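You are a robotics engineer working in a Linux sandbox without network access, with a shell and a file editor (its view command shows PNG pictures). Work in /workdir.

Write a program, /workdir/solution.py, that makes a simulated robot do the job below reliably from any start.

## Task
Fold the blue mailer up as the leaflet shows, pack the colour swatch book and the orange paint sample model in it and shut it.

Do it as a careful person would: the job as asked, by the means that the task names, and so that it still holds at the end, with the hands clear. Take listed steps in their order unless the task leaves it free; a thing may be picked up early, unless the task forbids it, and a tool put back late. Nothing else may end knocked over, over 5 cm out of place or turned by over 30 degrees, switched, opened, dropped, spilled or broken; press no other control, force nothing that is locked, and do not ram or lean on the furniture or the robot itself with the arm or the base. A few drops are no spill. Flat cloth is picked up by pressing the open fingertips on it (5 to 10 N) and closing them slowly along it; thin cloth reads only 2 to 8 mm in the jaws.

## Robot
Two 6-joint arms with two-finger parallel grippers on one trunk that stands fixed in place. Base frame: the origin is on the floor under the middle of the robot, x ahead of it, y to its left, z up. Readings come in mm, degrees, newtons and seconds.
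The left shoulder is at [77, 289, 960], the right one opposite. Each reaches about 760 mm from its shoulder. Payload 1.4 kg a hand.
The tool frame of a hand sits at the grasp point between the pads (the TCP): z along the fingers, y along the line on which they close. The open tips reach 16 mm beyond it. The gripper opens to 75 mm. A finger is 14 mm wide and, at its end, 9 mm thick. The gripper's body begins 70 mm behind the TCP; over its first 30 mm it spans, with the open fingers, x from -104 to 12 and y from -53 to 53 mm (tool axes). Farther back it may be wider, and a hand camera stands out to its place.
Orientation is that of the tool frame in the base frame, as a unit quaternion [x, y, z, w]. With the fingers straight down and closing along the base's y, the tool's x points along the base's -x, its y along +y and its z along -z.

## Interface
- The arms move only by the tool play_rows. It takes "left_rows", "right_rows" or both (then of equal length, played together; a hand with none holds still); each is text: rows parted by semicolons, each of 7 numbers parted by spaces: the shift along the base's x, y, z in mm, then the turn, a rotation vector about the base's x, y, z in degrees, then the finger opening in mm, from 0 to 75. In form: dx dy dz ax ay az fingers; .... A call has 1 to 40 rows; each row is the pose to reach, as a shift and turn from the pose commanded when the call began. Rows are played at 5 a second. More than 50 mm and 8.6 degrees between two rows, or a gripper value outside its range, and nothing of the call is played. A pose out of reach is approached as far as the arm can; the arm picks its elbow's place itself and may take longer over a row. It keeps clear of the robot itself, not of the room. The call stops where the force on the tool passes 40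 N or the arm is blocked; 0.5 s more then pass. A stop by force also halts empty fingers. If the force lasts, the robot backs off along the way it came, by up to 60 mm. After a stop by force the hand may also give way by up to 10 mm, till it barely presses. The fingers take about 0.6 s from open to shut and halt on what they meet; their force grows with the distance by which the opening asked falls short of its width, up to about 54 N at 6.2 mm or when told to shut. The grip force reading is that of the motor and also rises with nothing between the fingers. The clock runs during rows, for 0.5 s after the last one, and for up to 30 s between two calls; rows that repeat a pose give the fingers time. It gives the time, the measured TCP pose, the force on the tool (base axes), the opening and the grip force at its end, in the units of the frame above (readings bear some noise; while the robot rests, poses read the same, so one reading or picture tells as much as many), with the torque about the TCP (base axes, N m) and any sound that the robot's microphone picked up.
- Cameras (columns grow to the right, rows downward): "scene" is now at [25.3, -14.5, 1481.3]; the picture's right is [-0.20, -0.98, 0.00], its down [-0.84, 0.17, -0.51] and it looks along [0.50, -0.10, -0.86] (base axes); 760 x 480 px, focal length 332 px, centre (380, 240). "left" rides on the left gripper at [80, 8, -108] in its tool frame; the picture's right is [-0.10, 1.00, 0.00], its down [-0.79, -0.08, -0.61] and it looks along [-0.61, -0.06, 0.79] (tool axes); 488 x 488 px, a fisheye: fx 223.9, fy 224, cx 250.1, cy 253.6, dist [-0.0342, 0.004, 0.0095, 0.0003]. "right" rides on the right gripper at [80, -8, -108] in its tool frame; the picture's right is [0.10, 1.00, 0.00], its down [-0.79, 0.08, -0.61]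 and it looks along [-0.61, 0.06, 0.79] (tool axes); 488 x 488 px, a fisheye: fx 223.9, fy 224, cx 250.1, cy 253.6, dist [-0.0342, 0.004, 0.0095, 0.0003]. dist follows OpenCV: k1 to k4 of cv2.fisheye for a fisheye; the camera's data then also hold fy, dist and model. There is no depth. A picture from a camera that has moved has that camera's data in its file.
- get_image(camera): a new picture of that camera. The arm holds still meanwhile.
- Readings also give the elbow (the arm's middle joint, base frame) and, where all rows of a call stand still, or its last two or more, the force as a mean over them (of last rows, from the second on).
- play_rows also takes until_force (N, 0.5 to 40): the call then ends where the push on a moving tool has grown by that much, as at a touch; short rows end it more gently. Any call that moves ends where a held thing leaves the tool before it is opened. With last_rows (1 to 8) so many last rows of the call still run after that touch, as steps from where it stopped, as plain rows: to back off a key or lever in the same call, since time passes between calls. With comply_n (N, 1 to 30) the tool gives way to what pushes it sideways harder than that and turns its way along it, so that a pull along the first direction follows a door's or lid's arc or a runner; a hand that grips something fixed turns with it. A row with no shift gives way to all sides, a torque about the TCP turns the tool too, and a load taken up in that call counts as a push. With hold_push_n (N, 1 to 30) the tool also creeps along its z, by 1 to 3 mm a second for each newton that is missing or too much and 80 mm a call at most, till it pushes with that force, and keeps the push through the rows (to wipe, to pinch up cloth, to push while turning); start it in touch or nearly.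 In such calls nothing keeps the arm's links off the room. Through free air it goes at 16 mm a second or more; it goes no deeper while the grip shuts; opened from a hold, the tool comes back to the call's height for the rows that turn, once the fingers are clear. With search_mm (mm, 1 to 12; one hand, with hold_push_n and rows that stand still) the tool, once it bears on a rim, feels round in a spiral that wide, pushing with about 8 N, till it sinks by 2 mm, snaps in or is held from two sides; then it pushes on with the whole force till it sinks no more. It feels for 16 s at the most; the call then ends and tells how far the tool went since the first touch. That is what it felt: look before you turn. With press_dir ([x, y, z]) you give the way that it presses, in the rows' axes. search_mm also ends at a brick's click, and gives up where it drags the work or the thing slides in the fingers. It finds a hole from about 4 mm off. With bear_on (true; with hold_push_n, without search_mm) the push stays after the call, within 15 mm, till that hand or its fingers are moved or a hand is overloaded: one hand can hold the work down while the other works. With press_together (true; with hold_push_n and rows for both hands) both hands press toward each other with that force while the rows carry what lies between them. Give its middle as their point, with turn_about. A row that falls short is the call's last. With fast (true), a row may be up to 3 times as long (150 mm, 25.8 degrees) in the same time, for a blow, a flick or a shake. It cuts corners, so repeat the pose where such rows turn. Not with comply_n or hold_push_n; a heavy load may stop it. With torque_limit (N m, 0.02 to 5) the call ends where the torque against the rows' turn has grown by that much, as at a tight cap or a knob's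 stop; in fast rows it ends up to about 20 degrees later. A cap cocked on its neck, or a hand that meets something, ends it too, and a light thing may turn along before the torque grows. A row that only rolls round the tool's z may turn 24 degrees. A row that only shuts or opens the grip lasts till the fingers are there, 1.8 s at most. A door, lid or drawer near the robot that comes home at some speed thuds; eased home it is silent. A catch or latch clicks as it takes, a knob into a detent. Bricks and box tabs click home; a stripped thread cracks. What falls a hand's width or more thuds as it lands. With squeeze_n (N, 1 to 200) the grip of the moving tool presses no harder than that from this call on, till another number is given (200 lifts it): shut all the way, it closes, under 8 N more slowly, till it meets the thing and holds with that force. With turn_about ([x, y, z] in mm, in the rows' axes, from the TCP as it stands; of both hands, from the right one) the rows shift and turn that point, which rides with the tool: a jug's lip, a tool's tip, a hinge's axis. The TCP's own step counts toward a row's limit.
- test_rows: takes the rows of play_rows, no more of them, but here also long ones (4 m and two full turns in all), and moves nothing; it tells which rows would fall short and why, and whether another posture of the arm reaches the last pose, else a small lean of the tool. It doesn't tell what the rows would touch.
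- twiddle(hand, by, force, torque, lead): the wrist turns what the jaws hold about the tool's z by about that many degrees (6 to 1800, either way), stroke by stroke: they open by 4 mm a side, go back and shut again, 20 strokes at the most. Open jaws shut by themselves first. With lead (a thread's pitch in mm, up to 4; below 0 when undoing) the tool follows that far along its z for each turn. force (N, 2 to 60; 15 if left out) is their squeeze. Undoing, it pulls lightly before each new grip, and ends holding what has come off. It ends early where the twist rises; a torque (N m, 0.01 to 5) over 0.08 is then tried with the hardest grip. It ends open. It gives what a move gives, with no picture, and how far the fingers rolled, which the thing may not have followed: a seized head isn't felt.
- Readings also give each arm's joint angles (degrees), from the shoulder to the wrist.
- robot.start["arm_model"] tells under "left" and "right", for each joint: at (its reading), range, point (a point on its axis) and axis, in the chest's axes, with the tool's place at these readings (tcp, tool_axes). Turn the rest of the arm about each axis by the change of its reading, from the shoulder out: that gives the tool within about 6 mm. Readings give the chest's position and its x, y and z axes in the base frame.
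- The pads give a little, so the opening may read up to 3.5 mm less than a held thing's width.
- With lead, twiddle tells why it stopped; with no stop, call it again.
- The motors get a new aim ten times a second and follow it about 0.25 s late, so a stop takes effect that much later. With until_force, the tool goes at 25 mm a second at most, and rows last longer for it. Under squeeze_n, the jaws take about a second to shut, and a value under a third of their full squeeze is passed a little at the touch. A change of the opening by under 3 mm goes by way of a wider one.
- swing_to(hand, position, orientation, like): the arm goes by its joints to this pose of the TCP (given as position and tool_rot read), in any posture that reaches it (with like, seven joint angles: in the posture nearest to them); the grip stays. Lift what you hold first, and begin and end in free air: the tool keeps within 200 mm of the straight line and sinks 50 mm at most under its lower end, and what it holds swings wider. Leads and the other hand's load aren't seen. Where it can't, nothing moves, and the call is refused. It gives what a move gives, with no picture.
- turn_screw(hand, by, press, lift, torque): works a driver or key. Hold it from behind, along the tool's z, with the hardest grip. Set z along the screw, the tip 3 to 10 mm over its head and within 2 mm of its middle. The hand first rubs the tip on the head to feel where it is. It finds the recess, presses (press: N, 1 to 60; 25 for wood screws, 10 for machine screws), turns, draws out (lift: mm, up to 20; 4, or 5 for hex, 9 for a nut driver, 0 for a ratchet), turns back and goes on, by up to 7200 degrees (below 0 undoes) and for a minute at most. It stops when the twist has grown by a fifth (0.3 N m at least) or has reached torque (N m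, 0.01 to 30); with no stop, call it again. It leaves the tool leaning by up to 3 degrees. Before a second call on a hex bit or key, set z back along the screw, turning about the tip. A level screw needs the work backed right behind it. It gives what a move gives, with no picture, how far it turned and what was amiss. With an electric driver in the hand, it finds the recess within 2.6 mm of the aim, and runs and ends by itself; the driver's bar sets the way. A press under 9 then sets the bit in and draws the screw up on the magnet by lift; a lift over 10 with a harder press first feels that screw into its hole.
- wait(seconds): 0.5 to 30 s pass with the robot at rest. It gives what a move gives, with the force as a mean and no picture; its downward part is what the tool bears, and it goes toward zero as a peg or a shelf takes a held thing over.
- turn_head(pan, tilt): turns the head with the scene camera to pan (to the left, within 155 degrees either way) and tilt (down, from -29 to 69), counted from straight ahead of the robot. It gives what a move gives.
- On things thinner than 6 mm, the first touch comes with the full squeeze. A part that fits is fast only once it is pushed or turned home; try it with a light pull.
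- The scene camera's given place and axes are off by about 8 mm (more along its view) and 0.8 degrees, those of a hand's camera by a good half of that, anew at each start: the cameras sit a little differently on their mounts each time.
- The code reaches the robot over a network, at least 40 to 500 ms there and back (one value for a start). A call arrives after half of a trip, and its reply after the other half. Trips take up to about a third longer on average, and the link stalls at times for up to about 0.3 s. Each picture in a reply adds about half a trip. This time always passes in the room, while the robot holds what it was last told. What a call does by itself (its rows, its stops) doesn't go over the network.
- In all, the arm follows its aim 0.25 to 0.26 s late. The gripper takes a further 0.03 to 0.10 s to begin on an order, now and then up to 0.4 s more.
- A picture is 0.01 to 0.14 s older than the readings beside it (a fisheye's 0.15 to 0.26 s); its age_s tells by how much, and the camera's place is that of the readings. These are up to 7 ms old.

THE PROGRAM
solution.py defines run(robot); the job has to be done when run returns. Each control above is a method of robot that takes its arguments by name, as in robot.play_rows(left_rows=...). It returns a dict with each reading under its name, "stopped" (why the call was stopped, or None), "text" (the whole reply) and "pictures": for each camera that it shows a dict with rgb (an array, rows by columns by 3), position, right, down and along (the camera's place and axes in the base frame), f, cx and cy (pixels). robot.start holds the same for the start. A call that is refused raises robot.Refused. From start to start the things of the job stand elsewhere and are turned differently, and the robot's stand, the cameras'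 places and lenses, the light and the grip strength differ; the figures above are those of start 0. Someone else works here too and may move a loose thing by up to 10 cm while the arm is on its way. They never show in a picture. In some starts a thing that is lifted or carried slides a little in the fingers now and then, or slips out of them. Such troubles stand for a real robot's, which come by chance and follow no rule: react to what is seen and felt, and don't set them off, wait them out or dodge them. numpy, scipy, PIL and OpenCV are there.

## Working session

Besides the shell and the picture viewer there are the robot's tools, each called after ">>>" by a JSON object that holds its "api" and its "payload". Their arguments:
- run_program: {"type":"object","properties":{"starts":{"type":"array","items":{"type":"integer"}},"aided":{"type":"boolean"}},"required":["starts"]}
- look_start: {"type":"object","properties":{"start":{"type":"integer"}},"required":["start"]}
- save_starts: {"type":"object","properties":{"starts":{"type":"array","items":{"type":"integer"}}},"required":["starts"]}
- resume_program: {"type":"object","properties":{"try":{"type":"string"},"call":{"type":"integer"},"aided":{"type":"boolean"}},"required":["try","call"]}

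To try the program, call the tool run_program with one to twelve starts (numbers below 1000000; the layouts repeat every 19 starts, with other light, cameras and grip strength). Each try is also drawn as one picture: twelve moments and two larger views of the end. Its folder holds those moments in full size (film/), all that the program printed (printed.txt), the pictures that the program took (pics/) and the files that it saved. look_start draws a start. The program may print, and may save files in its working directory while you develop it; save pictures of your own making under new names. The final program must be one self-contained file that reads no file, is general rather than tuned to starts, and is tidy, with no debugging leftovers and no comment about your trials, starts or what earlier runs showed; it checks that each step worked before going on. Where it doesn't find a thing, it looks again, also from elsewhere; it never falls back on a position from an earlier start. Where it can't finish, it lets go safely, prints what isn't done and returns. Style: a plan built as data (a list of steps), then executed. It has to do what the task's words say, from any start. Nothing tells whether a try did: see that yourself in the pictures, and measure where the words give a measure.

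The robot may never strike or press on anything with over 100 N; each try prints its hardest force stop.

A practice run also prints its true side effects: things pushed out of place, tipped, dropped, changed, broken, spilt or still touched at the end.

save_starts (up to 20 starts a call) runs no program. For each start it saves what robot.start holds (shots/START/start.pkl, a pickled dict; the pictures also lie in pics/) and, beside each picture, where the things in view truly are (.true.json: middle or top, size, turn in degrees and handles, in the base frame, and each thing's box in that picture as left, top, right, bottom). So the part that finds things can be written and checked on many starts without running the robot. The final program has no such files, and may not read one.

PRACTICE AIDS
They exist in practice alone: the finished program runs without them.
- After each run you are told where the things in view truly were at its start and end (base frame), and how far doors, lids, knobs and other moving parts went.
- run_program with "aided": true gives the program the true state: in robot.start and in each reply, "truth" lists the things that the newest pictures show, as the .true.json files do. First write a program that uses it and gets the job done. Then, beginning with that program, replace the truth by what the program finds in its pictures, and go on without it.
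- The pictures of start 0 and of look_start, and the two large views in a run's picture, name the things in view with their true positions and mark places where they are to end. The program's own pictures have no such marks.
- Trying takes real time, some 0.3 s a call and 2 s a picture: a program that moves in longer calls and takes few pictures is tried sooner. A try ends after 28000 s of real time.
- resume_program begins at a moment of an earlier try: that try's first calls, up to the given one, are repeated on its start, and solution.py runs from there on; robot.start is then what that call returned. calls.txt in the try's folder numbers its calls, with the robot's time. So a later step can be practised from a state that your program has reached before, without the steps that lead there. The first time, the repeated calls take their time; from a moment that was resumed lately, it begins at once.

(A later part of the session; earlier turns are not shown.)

```bash
cd /workdir && ls && wc -l *.py && cat solution.py
```

```text
__pycache__
a1.py
a2.py
a3.py
a4.py
act.py
aud.py
box.py
cal.pkl
cal.py
cal2.py
calchk.py
calchk2.py
cl.py
cl2.py
dev.py
drive.py
dry.py
dump.py
exp_A2.py
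eye.py
fing.py
flat.py
frc.py
geo.py
job.py
lay.py
lg
lib.py
mont.py
near.py
old
pics
plan1.py
rect.py
rect2.py
rect3.py
runs
seq.py
shots
solution.py
st2.py
st3.py
st4.py
st5.py
st6.py
start0
t1.py
top.py
tr.py
v
vis.py
ways.py
xp.py
xq.py
xr.py
    18 a1.py
    11 a2.py
     7 a3.py
    16 a4.py
   210 act.py
    30 aud.py
    74 box.py
    16 cal.py
    19 cal2.py
    13 calchk.py
    21 calchk2.py
    16 cl.py
    14 cl2.py
   102 dev.py
    32 drive.py
    37 dry.py
     7 dump.py
    40 exp_A2.py
   282 eye.py
    32 fing.py
    41 flat.py
     6 frc.py
   312 geo.py
   489 job.py
     6 lay.py
   127 lib.py
    15 mont.py
    32 near.py
    21 plan1.py
    25 rect.py
    24 rect2.py
    18 rect3.py
    15 seq.py
    32 solution.py
    17 st2.py
    12 st3.py
    13 st4.py
     9 st5.py
     7 st6.py
    12 t1.py
    12 top.py
     7 tr.py
    89 vis.py
   279 ways.py
    98 xp.py
    65 xq.py
   123 xr.py
  2903 total
import sys; sys.path.insert(0,'/workdir')
from dev import *
def survey(j):
    j.park(LEFT); j.look('scene'); j.travel(RIGHT,Way(vec(400,0,860),leaning(221,15,131),75),np.eye(4)); j.look(RIGHT); j.park(RIGHT)
PLAN=[('front',Job.fold_front,(),{'front':(60,120)}),('back',Job.fold_back,(),{'back':(38,100)}),('set back',Job.set_back,(),{'back':(70,115)})]
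for s in (LEFT,RIGHT):
    PLAN+=[(f'{s} {e} ear',Job.fold_ear,(s,e),{f'{s} {e} ear':(72 if s==LEFT else 76,100)}) for e in ('back','front')]+[(s+' raise',Job.raise_side,(s,),{s+' outer':(27,100)}),(s+' side',Job.roll_side,(s,),{s+' outer':(80,100),s+' inner':(75,105)})]
PLAN+=[('book',Job.pack,('book',),{}),('model',Job.pack,('model',),{})]+[(s+' wing',Job.fold_wing,(s,),{s+' wing':(75,115)}) for s in (RIGHT,LEFT)]
PLAN+=[('flap',Job.fold_flap,(),{}),('tuck',Job.tuck,(),{'flap':(88,130)}),('shut',Job.shut,(),{})]
LAST='shut'
def whole(j):
    n=start_number(); VARIANT.update({'second':'front' if n in (61,19,25,31,22,26) else 'lid','pass':46 if n%2 else 52})
    plan=PLAN; names=[p[0] for p in plan]
    if j.resumed: j.look('scene'); j.note('RESUMED')
    else: survey(j)
    for name,f,args,want in plan[names.index(j.resumed or 'front'):names.index(LAST)+1]:
        j.mark(name)
        for k in range(2):
            try: f(j,*args)
            except Trouble as e:
                if j.dry: raise
                print('TROUBLE',name,str(e)[:60],[f'{t.name}:{t.lineno}' for t in traceback.extract_tb(e.__traceback__)[1:3]]); j.view('scene'); j.back_off(); j.look('scene'); j.note('AFTER')
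                if not want: continue
            if j.dry: break
            j.look('scene'); a=j.true_state()[1]; j.note(name.upper() if name in('left side','shut') else '== '+name)
            if all(lo<=a[n]<=hi for n,(lo,hi) in want.items()): break
        else:
            if 'wing' not in name and 'ear' not in name: raise Trouble('gave up '+name)
    j.mark((names+['end'])[names.index(LAST)+1])
    if j.holder: j.park(j.let_go())
    j.wait(10); j.view('scene') if not j.dry else 0; j.note('END')
def run(robot): main(robot,Job,whole)
```

```bash
cd /workdir && cat job.py
```

```text
from ways import *

# ---------------------------------------------------------------- the job

ITEMS = {'book': vec(115, 36, 16), 'model': vec(100, 42, 19)}


class Job(Rig):
    def __init__(self, robot):
        super().__init__(robot)
        self.hinge = self.radius = self.angle = self.rise = None
        self.done = set()

    def look(self, camera):
        self.track()
        share = self.belief.fit(self.view(camera))
        self.anchor()
        return share

    def note(self, tag, hand=None):
        pass

    def expect(self, name, angle, spread):
        self.belief.assume(Belief.CREASE[name], angle, spread)

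    def crease(self, name):
        return self.belief.angles[name]

    def back_off(self):
        """Lets go and takes both hands away."""
        holder, self.holder = self.holder, None
        hands = sorted(HANDS, key=lambda hand: hand == holder)
        for hand in hands:
            here = self.read(hand)
            if here.tip[2] < TABLE + 170 or hand == holder:
                here = here._replace(gap=30 if hand == holder else min(75, here.gap + 14 * (here.gap > 1)))
                with suppress(Trouble):
                    self.play(hand, [here] * 3, squeeze_n=200)
                with suppress(Trouble):
                    self.play(hand, [here._replace(tip=here.tip + 15 * Z - 70 * here.axes[:, 2])])
        for hand in hands * 2:
            with suppress(Trouble):
                self.park(hand)
        self.belief.doubt(Belief.PLACE, vec(10, 10, 5))

    # ------------------------------------------------------------ choosing where to work

    def grips(self):
        """The pinches by which the mailer can be carried as it is now."""
        front, back, lid = (self.crease(name) for name in ('front', 'back', 'lid'))
        grips = [Grip(self.holder, self.hinge, self.angle, self.radius)] if self.holder else []
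        for hand in HANDS:
            if lid < 15:
                grips += [Grip(hand, hinge, max(front, SCOOP), WALL_GRIP) for hinge in wall_need(hand, 0).options]
            if back > 38:
                grips += [Grip(hand, hinge, lid, LID_GRIP) for hinge in lid_hinges(hand, back, self.crease(hand + ' wing') < 20)]
        return grips

    def room(self, needs):
        return min((need.rooms(self.belief.place[None]).max() for need in needs), default=99)

    def prospect(self, need):
        """How well a need can be met here or at a place nearby."""
        moves = lattice([(-90, 90), (-180, 180), (-60, 60)], 30)
        places = self.belief.place + moves
        return (np.minimum(need.rooms(places).max(0), 14) - abs(moves) @ vec(.02, .02, .05) - .4 * self.crowding(places)).max()

    def settle(self, hold, *needs, any_grip=False):
        """Brings the mailer to where these needs are met, and has it held as asked or not at all."""
        for _ in range(5):
            self.track()
            grips, held = self.grips(), 0 if self.holder else None
            fit = bool(hold) and self.holder == hold.hand and (
                any_grip or self.hinge in hold.options and self.radius < GRIP[self.hinge.name] + 1)
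            if fit and self.room([hold._replace(options=[self.hinge]), *needs]) > 10:
                return
            route, room = plan_move(self.belief.place, grips, held, hold, needs, self.crowding, not fit)
            self.note('station %s %.0f %s' % (route[-1][1], room, [k for k, _ in itertools.groupby(n for n, _ in route)]))
            if room < -4:
                raise Trouble('there is no place at which the hands reach the work')
            carried = [place for _, place in itertools.takewhile(lambda stop: stop[0] == held, route)]
            if len(carried) > 1:
                self.park(OTHER[self.holder])
                self.carry(carried)
            route = route[len(carried):]
            if route and self.holder:
                self.let_go()
                route = route[1:]
            if not route:
                return
            grip = grips[route[0][0]]
            self.park(OTHER[grip.hand])
            self.pinch(grip.hand, grip.hinge, grip.radius, SCOOP if grip.hinge.name == 'front' else -90)
        raise Trouble('the mailer does not come to its place')

    # ------------------------------------------------------------ holding the mailer by a panel

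    def lift_edge(self, hand, hinge, touch):
        """Breaks the crease of a flat panel, so that its edge stays a little off the table."""
        def pose(lean, gap, press=0):
            return straddle(hinge, 8, lean, gap, press)

        start = pose(-2, 75)
        self.travel(hand, start.but(55 * Z))
        self.look(hand)
        self.go(hand, start.but(22 * Z))
        self.ease(hand, start.but(12 * Z))
        for _ in range(3 * touch):
            misses = self.touch_down(hand, start)
            self.note('touch %s' % np.round(misses, 1), hand)
            self.go(hand, start.but(9 * Z), steady=True)
            if np.abs(misses).max() < 4:
                break
        self.ease(hand, start.but(6 * Z), start.but(3 * Z))
        self.go(hand, start.but(press=2), *[pose(-4.5, 75, 20)] * 2, steady=True, shift=10)

        def squeezing(lean, width):
            way = pose(lean, width, 20)
            return way._replace(at=way.tip, pad=0, gap=0)

        self.go(hand, *[squeezing(-4.5, hinge.width + 8)] * 3, steady=True, squeeze_n=12)
        width = self.opening(hand)
        self.note('squeezed %.1f' % self.reading[hand + '_finger_force'], hand)
        if width > hinge.width - 4:
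            ways = [squeezing(lean, width) for lean in steps(-3, 40, 5)]
            ways = ways[:5] + [way for way in ways[5:] if reach_room(hand, self.belief.place[None], [way])[0] > 2]
            with suppress(Trouble):
                self.go(hand, *ways, *ways[-1:] * 6, steady=True)
            self.note('lift %.1f' % self.reading[hand + '_finger_force'], hand)
            lean = np.arcsin(self.where(hand).axes[:, 2] @ hinge.out) / RAD
            with suppress(Trouble):
                self.go(hand, pose(lean, 75, 8), pose(.6 * lean, 75, 4), pose(.3 * lean, 75), turn=5, squeeze_n=200)
            self.go(hand, pose(0, 75).but(45 * Z))
            self.expect(hinge.name, 20, 8)
        else:
            self.go(hand, squeezing(0, width).but(press=0), squeezing(0, width).but(20 * Z, press=0), start.but(45 * Z), squeeze_n=200)
        self.belief.doubt(Belief.PLACE, vec(6, 6, 3))

    def scoop(self, hand, hinge):
        """Pinches a panel whose edge is a little off the table."""
        self.travel(hand, hinge.way(hinge.width + 14, 30, SCOOP, 40, pad=-1))
        self.look(hand)
        rest = min(self.crease(hinge.name), SCOOP)
        over = np.clip((hinge.width * sin(rest) - 6 - hinge.corner) / sin(SCOOP) + hinge.corner, 6, 24)

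        def lower_finger(angle, gap=None):
            gap = over * np.tan((SCOOP - angle) * RAD) + CARD if gap is None else gap
            return hinge.way(hinge.width * cos(angle) - over * cos(SCOOP), hinge.width * sin(angle) - over * sin(SCOOP) - 1,
                             SCOOP, gap, pad=-1)

        start = lower_finger(rest, 40)
        self.go(hand, start.but(26 * hinge.out + 12 * Z))
        self.ease(hand, start.but(24 * hinge.out + 4 * Z), start.but(14 * hinge.out + Z), start)
        self.note('scoop %.0f' % over, hand)
        self.go(hand, lower_finger(rest, lower_finger(rest).gap + 8), *map(lower_finger, np.linspace(rest, SCOOP, 5)),
                *[lower_finger(SCOOP, 0)] * 3, steady=True, shift=15)
        self.grasped(hand, hinge, SCOOP, hinge.width - over)

    def pinch(self, hand, hinge, radius, least=-90):
        """Pinches a panel that stands up."""
        depth = hinge.depth(radius)
        self.travel(hand, hinge.at(self.belief.angles).grip(max(self.crease(hinge.name), least), radius, 44).but(back=depth + 26))
        self.look(hand)
        hinge, angle = hinge.at(self.belief.angles), max(self.crease(hinge.name), least)
        self.go(hand, hinge.grip(angle, radius, 40).but(back=depth + 10), hinge.grip(angle, radius, 30),
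                *[hinge.grip(angle, radius)] * 3)
        self.grasped(hand, hinge, angle, radius)

    def take(self, hand, hinge):
        """Pinches a panel next to the table, flat or raised."""
        for attempt in range(4):
            if self.crease(hinge.name) > 42:
                return self.pinch(hand, hinge, hinge.width - 36, SCOOP)
            if self.crease(hinge.name) > (23, 23, 17, 11)[attempt]:
                return self.scoop(hand, hinge)
            self.lift_edge(hand, hinge, self.crease(hinge.name) < 4)
            self.look(hand)
        raise Trouble(f'the {hinge.name} panel stays flat')

    def grasped(self, hand, hinge, angle, radius):
        self.note('pinch', hand)
        if self.opening(hand) < .8:
            raise Trouble(f'the {hand} hand missed the {hinge.name} panel')
        self.holder, self.hinge, self.radius, self.angle, self.rise = hand, hinge, radius, angle, 0
        self.held_way = hinge.grip(angle, radius)
        self.anchor()
        self.held_error *= (*hinge.line[:2], 0)  # the pinch draws the card into line with the fingers

    def swing_lid(self, back, lid=0, press=0, rise=0):
        """Turns the back wall, and the lid on it, by the pinch on the lid."""
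        course = steps(vec(self.hinge.angles['back'], self.angle, self.rise), vec(back, lid, rise), 6, 6, 20)
        way = by_lid(self.hinge, back, lid)
        self.go(self.holder, *[by_lid(self.hinge, b, a, min(press, 4)).but(up * Z) for b, a, up in course],
                *[way.but(rise * Z, press=press)] * 2)
        self.hinge, self.angle, self.rise, self.held_way = self.hinge.at({'back': back}), lid, rise, way
        self.expect('back', back, 4)
        self.expect('lid', lid, 4)

    def bend(self, angle, press=0, rise=0):
        """Turns the held panel about its crease."""
        way = self.hinge.grip(angle, self.radius)
        course = steps(vec(self.angle, self.rise), vec(angle, rise), 6, 20)
        self.go(self.holder, *[self.hinge.grip(a, self.radius, 0, min(press, 4)).but(up * Z) for a, up in course],
                *[way.but(rise * Z, press=press)] * 2)
        self.angle, self.rise, self.held_way = angle, rise, way
        self.expect(self.hinge.name, angle, 3)

    def carry(self, places):
        places = vec(*places[:1] * 2, *places, *places[-1:] * 2)
        places[:, 2] = np.unwrap(places[:, 2], period=360)
        places = (places[:-2] + places[1:-1] + places[2:]) / 3 - places[0] + self.held_place()
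        poses = [place_frame(place, self.belief.mean[Belief.HEIGHT]) for place in places]
        self.play(self.holder, [self.aim(self.holder, self.held_way.but(4 * Z), pose) for pose in poses] +
                  [self.aim(self.holder, self.held_way, poses[-1])] * 2)
        self.track()
        self.belief.doubt(Belief.PLACE, vec(4, 4, 2))

    def let_go(self, angle=None):
        hand, hinge, radius, angle = self.holder, self.hinge, self.radius, angle or self.angle
        self.bend(angle)
        self.track()
        self.holder = None
        self.go(hand, *[hinge.grip(angle, radius, gap) for gap in (8, 22, 30, 30)],
                hinge.grip(angle, radius, 30).but(back=hinge.depth(radius) + 24))
        self.expect(hinge.name, angle, 8)
        self.belief.doubt(Belief.PLACE, vec(3, 3, 1.5))
        return hand

    # ------------------------------------------------------------ the folds

    def fold_front(self):
        hand = max(HANDS, key=lambda h: front_need(h).rooms(self.belief.place[None]).max())
        self.take(hand, front_need(hand).best(self.belief.place))
        self.bend(80)
        self.settle(wall_need(hand, 70, 110, FRONT_FOLD + 3), any_grip=True)
        self.bend(FRONT_FOLD, 5)
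        self.wait(8)
        self.note('over', hand)
        self.bend(80)

    def fold_back(self, hand=LEFT):
        """Raises the back wall with one hand, while the other one keeps the base down."""
        def pose(angle):
            return under_flap(toward, angle).on(side)

        side, needs = OTHER[hand], back_needs(hand)
        self.settle(*needs)
        hinge, toward = (need.best(self.belief.place) for need in needs[1:3])
        outward = -SIGN[side] * X
        self.travel(side, pose(0).but(65 * outward + 35 * Z))
        self.look(side)
        self.bend(45, rise=100)
        self.go(side, pose(0).but(50 * outward + 12 * Z), pose(0).but(8 * Z))
        self.ease(side, pose(0))
        self.let_go(WALL_LOW)
        self.travel(hand, presser(hinge).but(65 * Z))
        self.go(hand, presser(hinge).but(20 * Z))
        self.go(hand, presser(hinge, 4), presser(hinge, HOLD), presser(hinge, HOLD), shift=12)
        self.note('press', hand)
        with suppress(Trouble):
            for angle in steps(10, BACK_RAISE, 12):
                self.ease(side, pose(angle))
        self.wait(5)
        self.note('back held', side)
        self.go(side, *map(pose, steps(angle - 8, 35, 10)), pose(35).but(70 * outward))
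        self.go(hand, presser(hinge, 3), presser(hinge).but(65 * Z))
        self.expect('back', 50, 8)
        self.belief.doubt(Belief.PLACE, vec(5, 5, 3))
        self.look(side)

    def set_back(self, hand=RIGHT):
        """Bends the back wall far over, so that it stays up."""
        self.settle(lid_need(hand, (60, 0), (80, 0)))
        self.swing_lid(80)
        self.settle(lid_need(hand, (80, 0), (115, 0), (BACK_FOLD, -5)))
        self.swing_lid(BACK_FOLD, -5, 4)
        self.wait(9)
        self.note('back over', hand)
        self.swing_lid(80)

    def lean_out(self, side, angle, **options):
        """Leans the front wall out, unless the other side already holds it upright."""
        self.bend(88 if self.crease(OTHER[side] + ' outer') > 80 else angle, **options)

    def fold_ear(self, side, end):
        def pose(angle, out=0, up=0):
            return behind_ear(end, self.crease(end), angle).but(vec(-out, 0, up)).on(side)

        self.settle(*side_needs(side))
        self.bend(88, LID_HOLD)
        self.travel(side, pose(-15, 45, 20))
        self.look(side)
        start = max(self.crease(f'{side} {end} ear') - 25, -15)
        self.go(side, pose(start, 25), pose(start))
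        self.ease(side, *map(pose, steps(start + 5, EAR_FOLD, 16)))
        self.wait(7)
        self.note('ear held', side)
        self.ease(side, pose(EAR_FOLD - 25), pose(EAR_FOLD - 55), keep=.5)
        self.go(side, *map(pose, steps(EAR_FOLD - 55, 45, 15)), pose(45, 25, 10), pose(45, 50, 30))
        self.expect(f'{side} {end} ear', 80, 10)
        self.look(side)

    def raise_side(self, side):
        def beside(x, z):
            return at_side(x, z, 48, forward=0).on(side)

        self.settle(*side_needs(side))
        self.travel(side, beside(-240, 35))
        self.look(side)
        self.lean_out(side, 70, rise=65)
        self.go(side, beside(-235, 18), beside(-188, 18))
        self.lean_out(side, 76, press=LID_HOLD)
        self.ease(side, *[under_side(a).on(side) for a in steps(15, 65, 11)])
        self.bend(90, HOLD)
        self.ease(side, *[under_side(a).on(side) for a in steps(65, 92, 13)])
        self.wait(3)
        self.note('side up', side)
        self.go(side, *[under_side(a).on(side) for a in steps(90, 28, 12)], under_side(28).but(-30 * X).on(side))
        for name, angle, spread in (('outer', 48, 8), ('top', 3, 4), ('inner', 2, 3)):
            self.expect(f'{side} {name}', angle, spread)
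        self.look(side)

    def roll_side(self, side):
        def stroke(z, gap=0, press=0):
            return at_side(-85, z, 0, gap).but(press=press).on(side)

        if self.crease(OTHER[side] + ' outer') > 80 and VARIANT['second'] == 'front':
            self.settle(side_needs(side)[0], roll_needs(side)[1])
            self.bend(89, LID_HOLD)
        else:
            self.settle(*roll_needs(side))
            self.swing_lid(UPRIGHT, -3, 5)
        start = min(self.crease(side + ' outer') - 20, 40)
        self.travel(side, under_side(start).but(-30 * X).on(side))
        self.look(side)
        self.note('upright', side)
        self.go(side, under_side(start).on(side))
        self.ease(side, *[under_side(a).on(side) for a in steps(start + 5, 90, 13)])
        self.ease(side, *[rolling(a).on(side) for a in steps(0, 90, 16)])
        for name, angle, spread in (('outer', 88, 4), ('top', 85, 8), ('inner', 12, 6)):
            self.expect(f'{side} {name}', angle, spread)
        self.look(side)
        self.note('roll 90', side)
        self.ease(side, *[rolling(a).on(side) for a in steps(90, 160, 13)])
        self.note('roll 160', side)
        self.heard = ''
        self.go(side, rolling(169).but(press=5).on(side), rolling(178).but(press=8).on(side), *[stroke(21, 0, 10)] * 3, steady=True, shift=8)
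        self.note('closed', side)
        for squeeze in (8, 12, 18):
            if 'click' not in self.heard:
                self.go(side, stroke(19, 15), stroke(19, 15), stroke(32, 15), stroke(32, 15))
                self.go(side, *[stroke(32)] * 4, stroke(28, 0, 10), *[stroke(24, 0, 20)] * 2, squeeze_n=squeeze, shift=10)
                self.note('stroke', side)
                self.go(side, *[stroke(24, 0, 20)] * 3, squeeze_n=200)
        self.go(side, stroke(19), stroke(19, 30), stroke(19, 30), stroke(19, 30), stroke(90, 30))
        for name, angle in (('outer', 90), ('top', 87), ('inner', 93)):
            self.expect(f'{side} {name}', angle, 3)
        self.look(side)

    def pack(self, name):
        def pick(up, gap):
            return self.local(item_grip(taking, middle + (up + 5 - size[2] / 2) * Z, yaw, gap))

        def put(shift, gap=0):
            return item_grip(setting, rest + shift, 0, gap)

        size, (middle, yaw) = ITEMS[name], self.find_item(name)
        rest = vec(0, -4, CARD / 2 + 5 + (ITEMS['book'][2] if name == 'model' else 0))
        need = max((pack_need(hand, middle, yaw, rest) for hand in HANDS), key=self.prospect)
        self.settle(None, need)
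        hand, (taking, setting) = need.hand, need.best(self.belief.place)
        self.park(OTHER[hand])
        self.travel(hand, pick(70, size[1] + 28))
        middle, seen = self.find_item(name, hand)
        yaw += wrap(2 * (seen - yaw)) / 2
        self.go(hand, pick(32, size[1] + 28))
        self.ease(hand, pick(24, size[1] + 28), pick(0, size[1] + 28))
        self.go(hand, *[pick(0, 0)] * 6, steady=True, squeeze_n=30)
        self.go(hand, pick(40, 0), pick(90, 0), shift=20)
        self.note('picked', hand)
        if abs(self.opening(hand) - size[1]) > 8:
            raise Trouble(f'the {name} is not in the {hand} hand')
        self.loaded = hand
        self.travel(hand, put(vec(0, -35, 85)))
        self.look(hand)
        self.go(hand, put(vec(0, -8, 78)))
        self.ease(hand, put(vec(0, -3, 70)), put(30 * Z), put(2 * Z))
        self.note('SET', hand)
        self.go(hand, *[put(up * Z, size[1] + 9) for up in (2, 2, 2, 70)], put(vec(0, -35, 95), size[1] + 9), steady=True, squeeze_n=200)
        self.loaded = None
        self.park(hand)

    def fold_wing(self, side):
        def pose(angle, out=0):
            return behind_wing(self.belief.angles, angle).but(-out * X).on(side)

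        self.settle(*wing_needs(side, self.belief.angles, 62 * (side == LEFT)))
        self.swing_lid(88, 0, 6)
        self.travel(side, pose(-20, 45))
        self.look(side)
        start = max(self.crease(f'{side} wing') - 30, -20)
        self.go(side, pose(start, 25), pose(start))
        self.ease(side, *map(pose, steps(start + 5, WING_FOLD, 16)))
        self.wait(7)
        self.note('wing held', side)
        self.ease(side, pose(WING_FOLD - 25), pose(WING_FOLD - 55), keep=.5)
        self.go(side, *map(pose, steps(WING_FOLD - 55, 55, 15)), pose(55, 60))
        self.expect(f'{side} wing', 92, 10)
        self.look(side)

    def fold_flap(self, hand=RIGHT):
        other = OTHER[hand]
        self.settle(lid_need(hand, (88, 0), (88, 62), flat=False))
        self.park(other)
        self.swing_lid(88, 62, 5)
        self.wait(4)
        self.note('lid 62', hand)
        self.swing_lid(88, 38)
        self.settle(None, *tuck_needs(hand))
        self.park(hand)
        back, lid = self.crease('back'), self.crease('lid')
        self.travel(other, on_lid(back, lid - 10).but(back=45).on(other))
        self.look(other)
        back, lid = self.crease('back'), self.crease('lid')
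        self.note('lid rest', other)
        self.go(other, on_lid(back, lid - 10).on(other))
        self.ease(other, *[on_lid(back, a).on(other) for a in steps(lid, 88, 10)])
        self.go(other, *[on_lid(back, 88).but(press=10).on(other)] * 2)
        self.expect('lid', 88, 4)
        self.note('lid down', other)
        self.travel(hand, on_flap(back, 88, -10, across=30).but(back=40).on(hand))
        self.look(hand)
        self.ease(hand, *[on_flap(back, np.interp(a, [40, 78], [88, 81]), a, across=30).on(hand) for a in steps(-15, 78, 13)])
        self.wait(5)
        self.note('flap held', hand)
        self.go(hand, on_flap(back, 84, 55, across=30).on(hand), on_flap(back, 88, 25, across=30).but(-75 * X, 25).on(hand))
        self.go(other, *[on_lid(back, a).on(other) for a in steps(88, 40, 12)], on_lid(back, 40).but(back=50).on(other))
        self.expect('lid', 53, 10)
        self.expect('flap', 46, 10)
        self.belief.doubt(Belief.PLACE, vec(5, 5, 3))
        self.look(other)

    def tuck(self, hand=RIGHT, most=116):
        other = OTHER[hand]
        option = tuck_needs(hand)[0].best(self.belief.place)
        self.travel(other, backstop(option).but(12 * Y, 80).on(other))
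        self.look(other)
        self.go(other, backstop(option).but(12 * Y + 12 * Z).on(other))
        self.ease(other, backstop(option).but(5 * Y + 5 * Z).on(other), backstop(option).but(3 * Z).on(other))
        self.go(other, *[backstop(option, 12).on(other)] * 3, steady=True)
        self.note('backstop', other)
        back, lid, flap = (self.crease(name) for name in ('back', 'lid', 'flap'))
        self.travel(hand, on_flap(back, lid, flap - 15).but(back=30).on(hand))
        self.look(hand)
        back, lid, flap = (self.crease(name) for name in ('back', 'lid', 'flap'))
        self.go(hand, on_flap(back, lid, flap - 8, 44).on(hand))
        radius = 44
        for angles in np.array_split(steps(flap - 5, most, 9), 4):
            course = [(np.interp(a, [flap, 88], [lid, VARIANT['pass']]), a) for a in angles]
            self.ease(hand, *[on_flap(90, *pair, radius).on(hand) for pair in course])
            self.expect('lid', course[-1][0], 6)
            self.expect('flap', course[-1][1], 8)
            self.look(hand)
            radius = np.clip(out_of(panel_frames(self.belief.angles)['flap'], self.where(hand).at)[1] - 212, 20, 44)
            self.note('tuck %.0f %.0f r%.0f' % (*course[-1], radius), hand)
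        for a in (55, 59, 63):
            self.ease(hand, on_flap(90, a, 114, radius).on(hand))
            self.note('down %.0f' % a, hand)
        self.go(hand, on_flap(90, 63, 100, radius - 6).on(hand), on_flap(90, 63, 80, 10).but(25 * Z).on(hand))
        self.note('in', hand)
        self.go(other, backstop(option, 2).on(other), backstop(option).but(10 * Y, 100).on(other))
        self.park(other)
        self.expect('lid', 62, 10)
        self.expect('flap', 105, 12)
        self.look('scene')

    def shut(self, hand=RIGHT):
        back, lid = self.crease('back'), self.crease('lid')
        self.travel(hand, on_lid(back, lid - 5, 80, 0).but(back=30).on(hand))
        self.look(hand)
        self.ease(hand, *[on_lid(90, a, 80, 0).on(hand) for a in steps(lid - 5, 90, 7)])
        self.go(hand, *[on_lid(90, 91, 80, 0).but(press=8).on(hand)] * 2)
        self.note('shut', hand)
        self.wait(15)
        self.go(hand, on_lid(90, 90, 80, 0).on(hand), on_lid(90, 60, 80, 0).but(back=40).on(hand))
        self.park(hand)
        self.expect('lid', 85, 8)
        self.expect('flap', 88, 10)
        self.look('scene')
```

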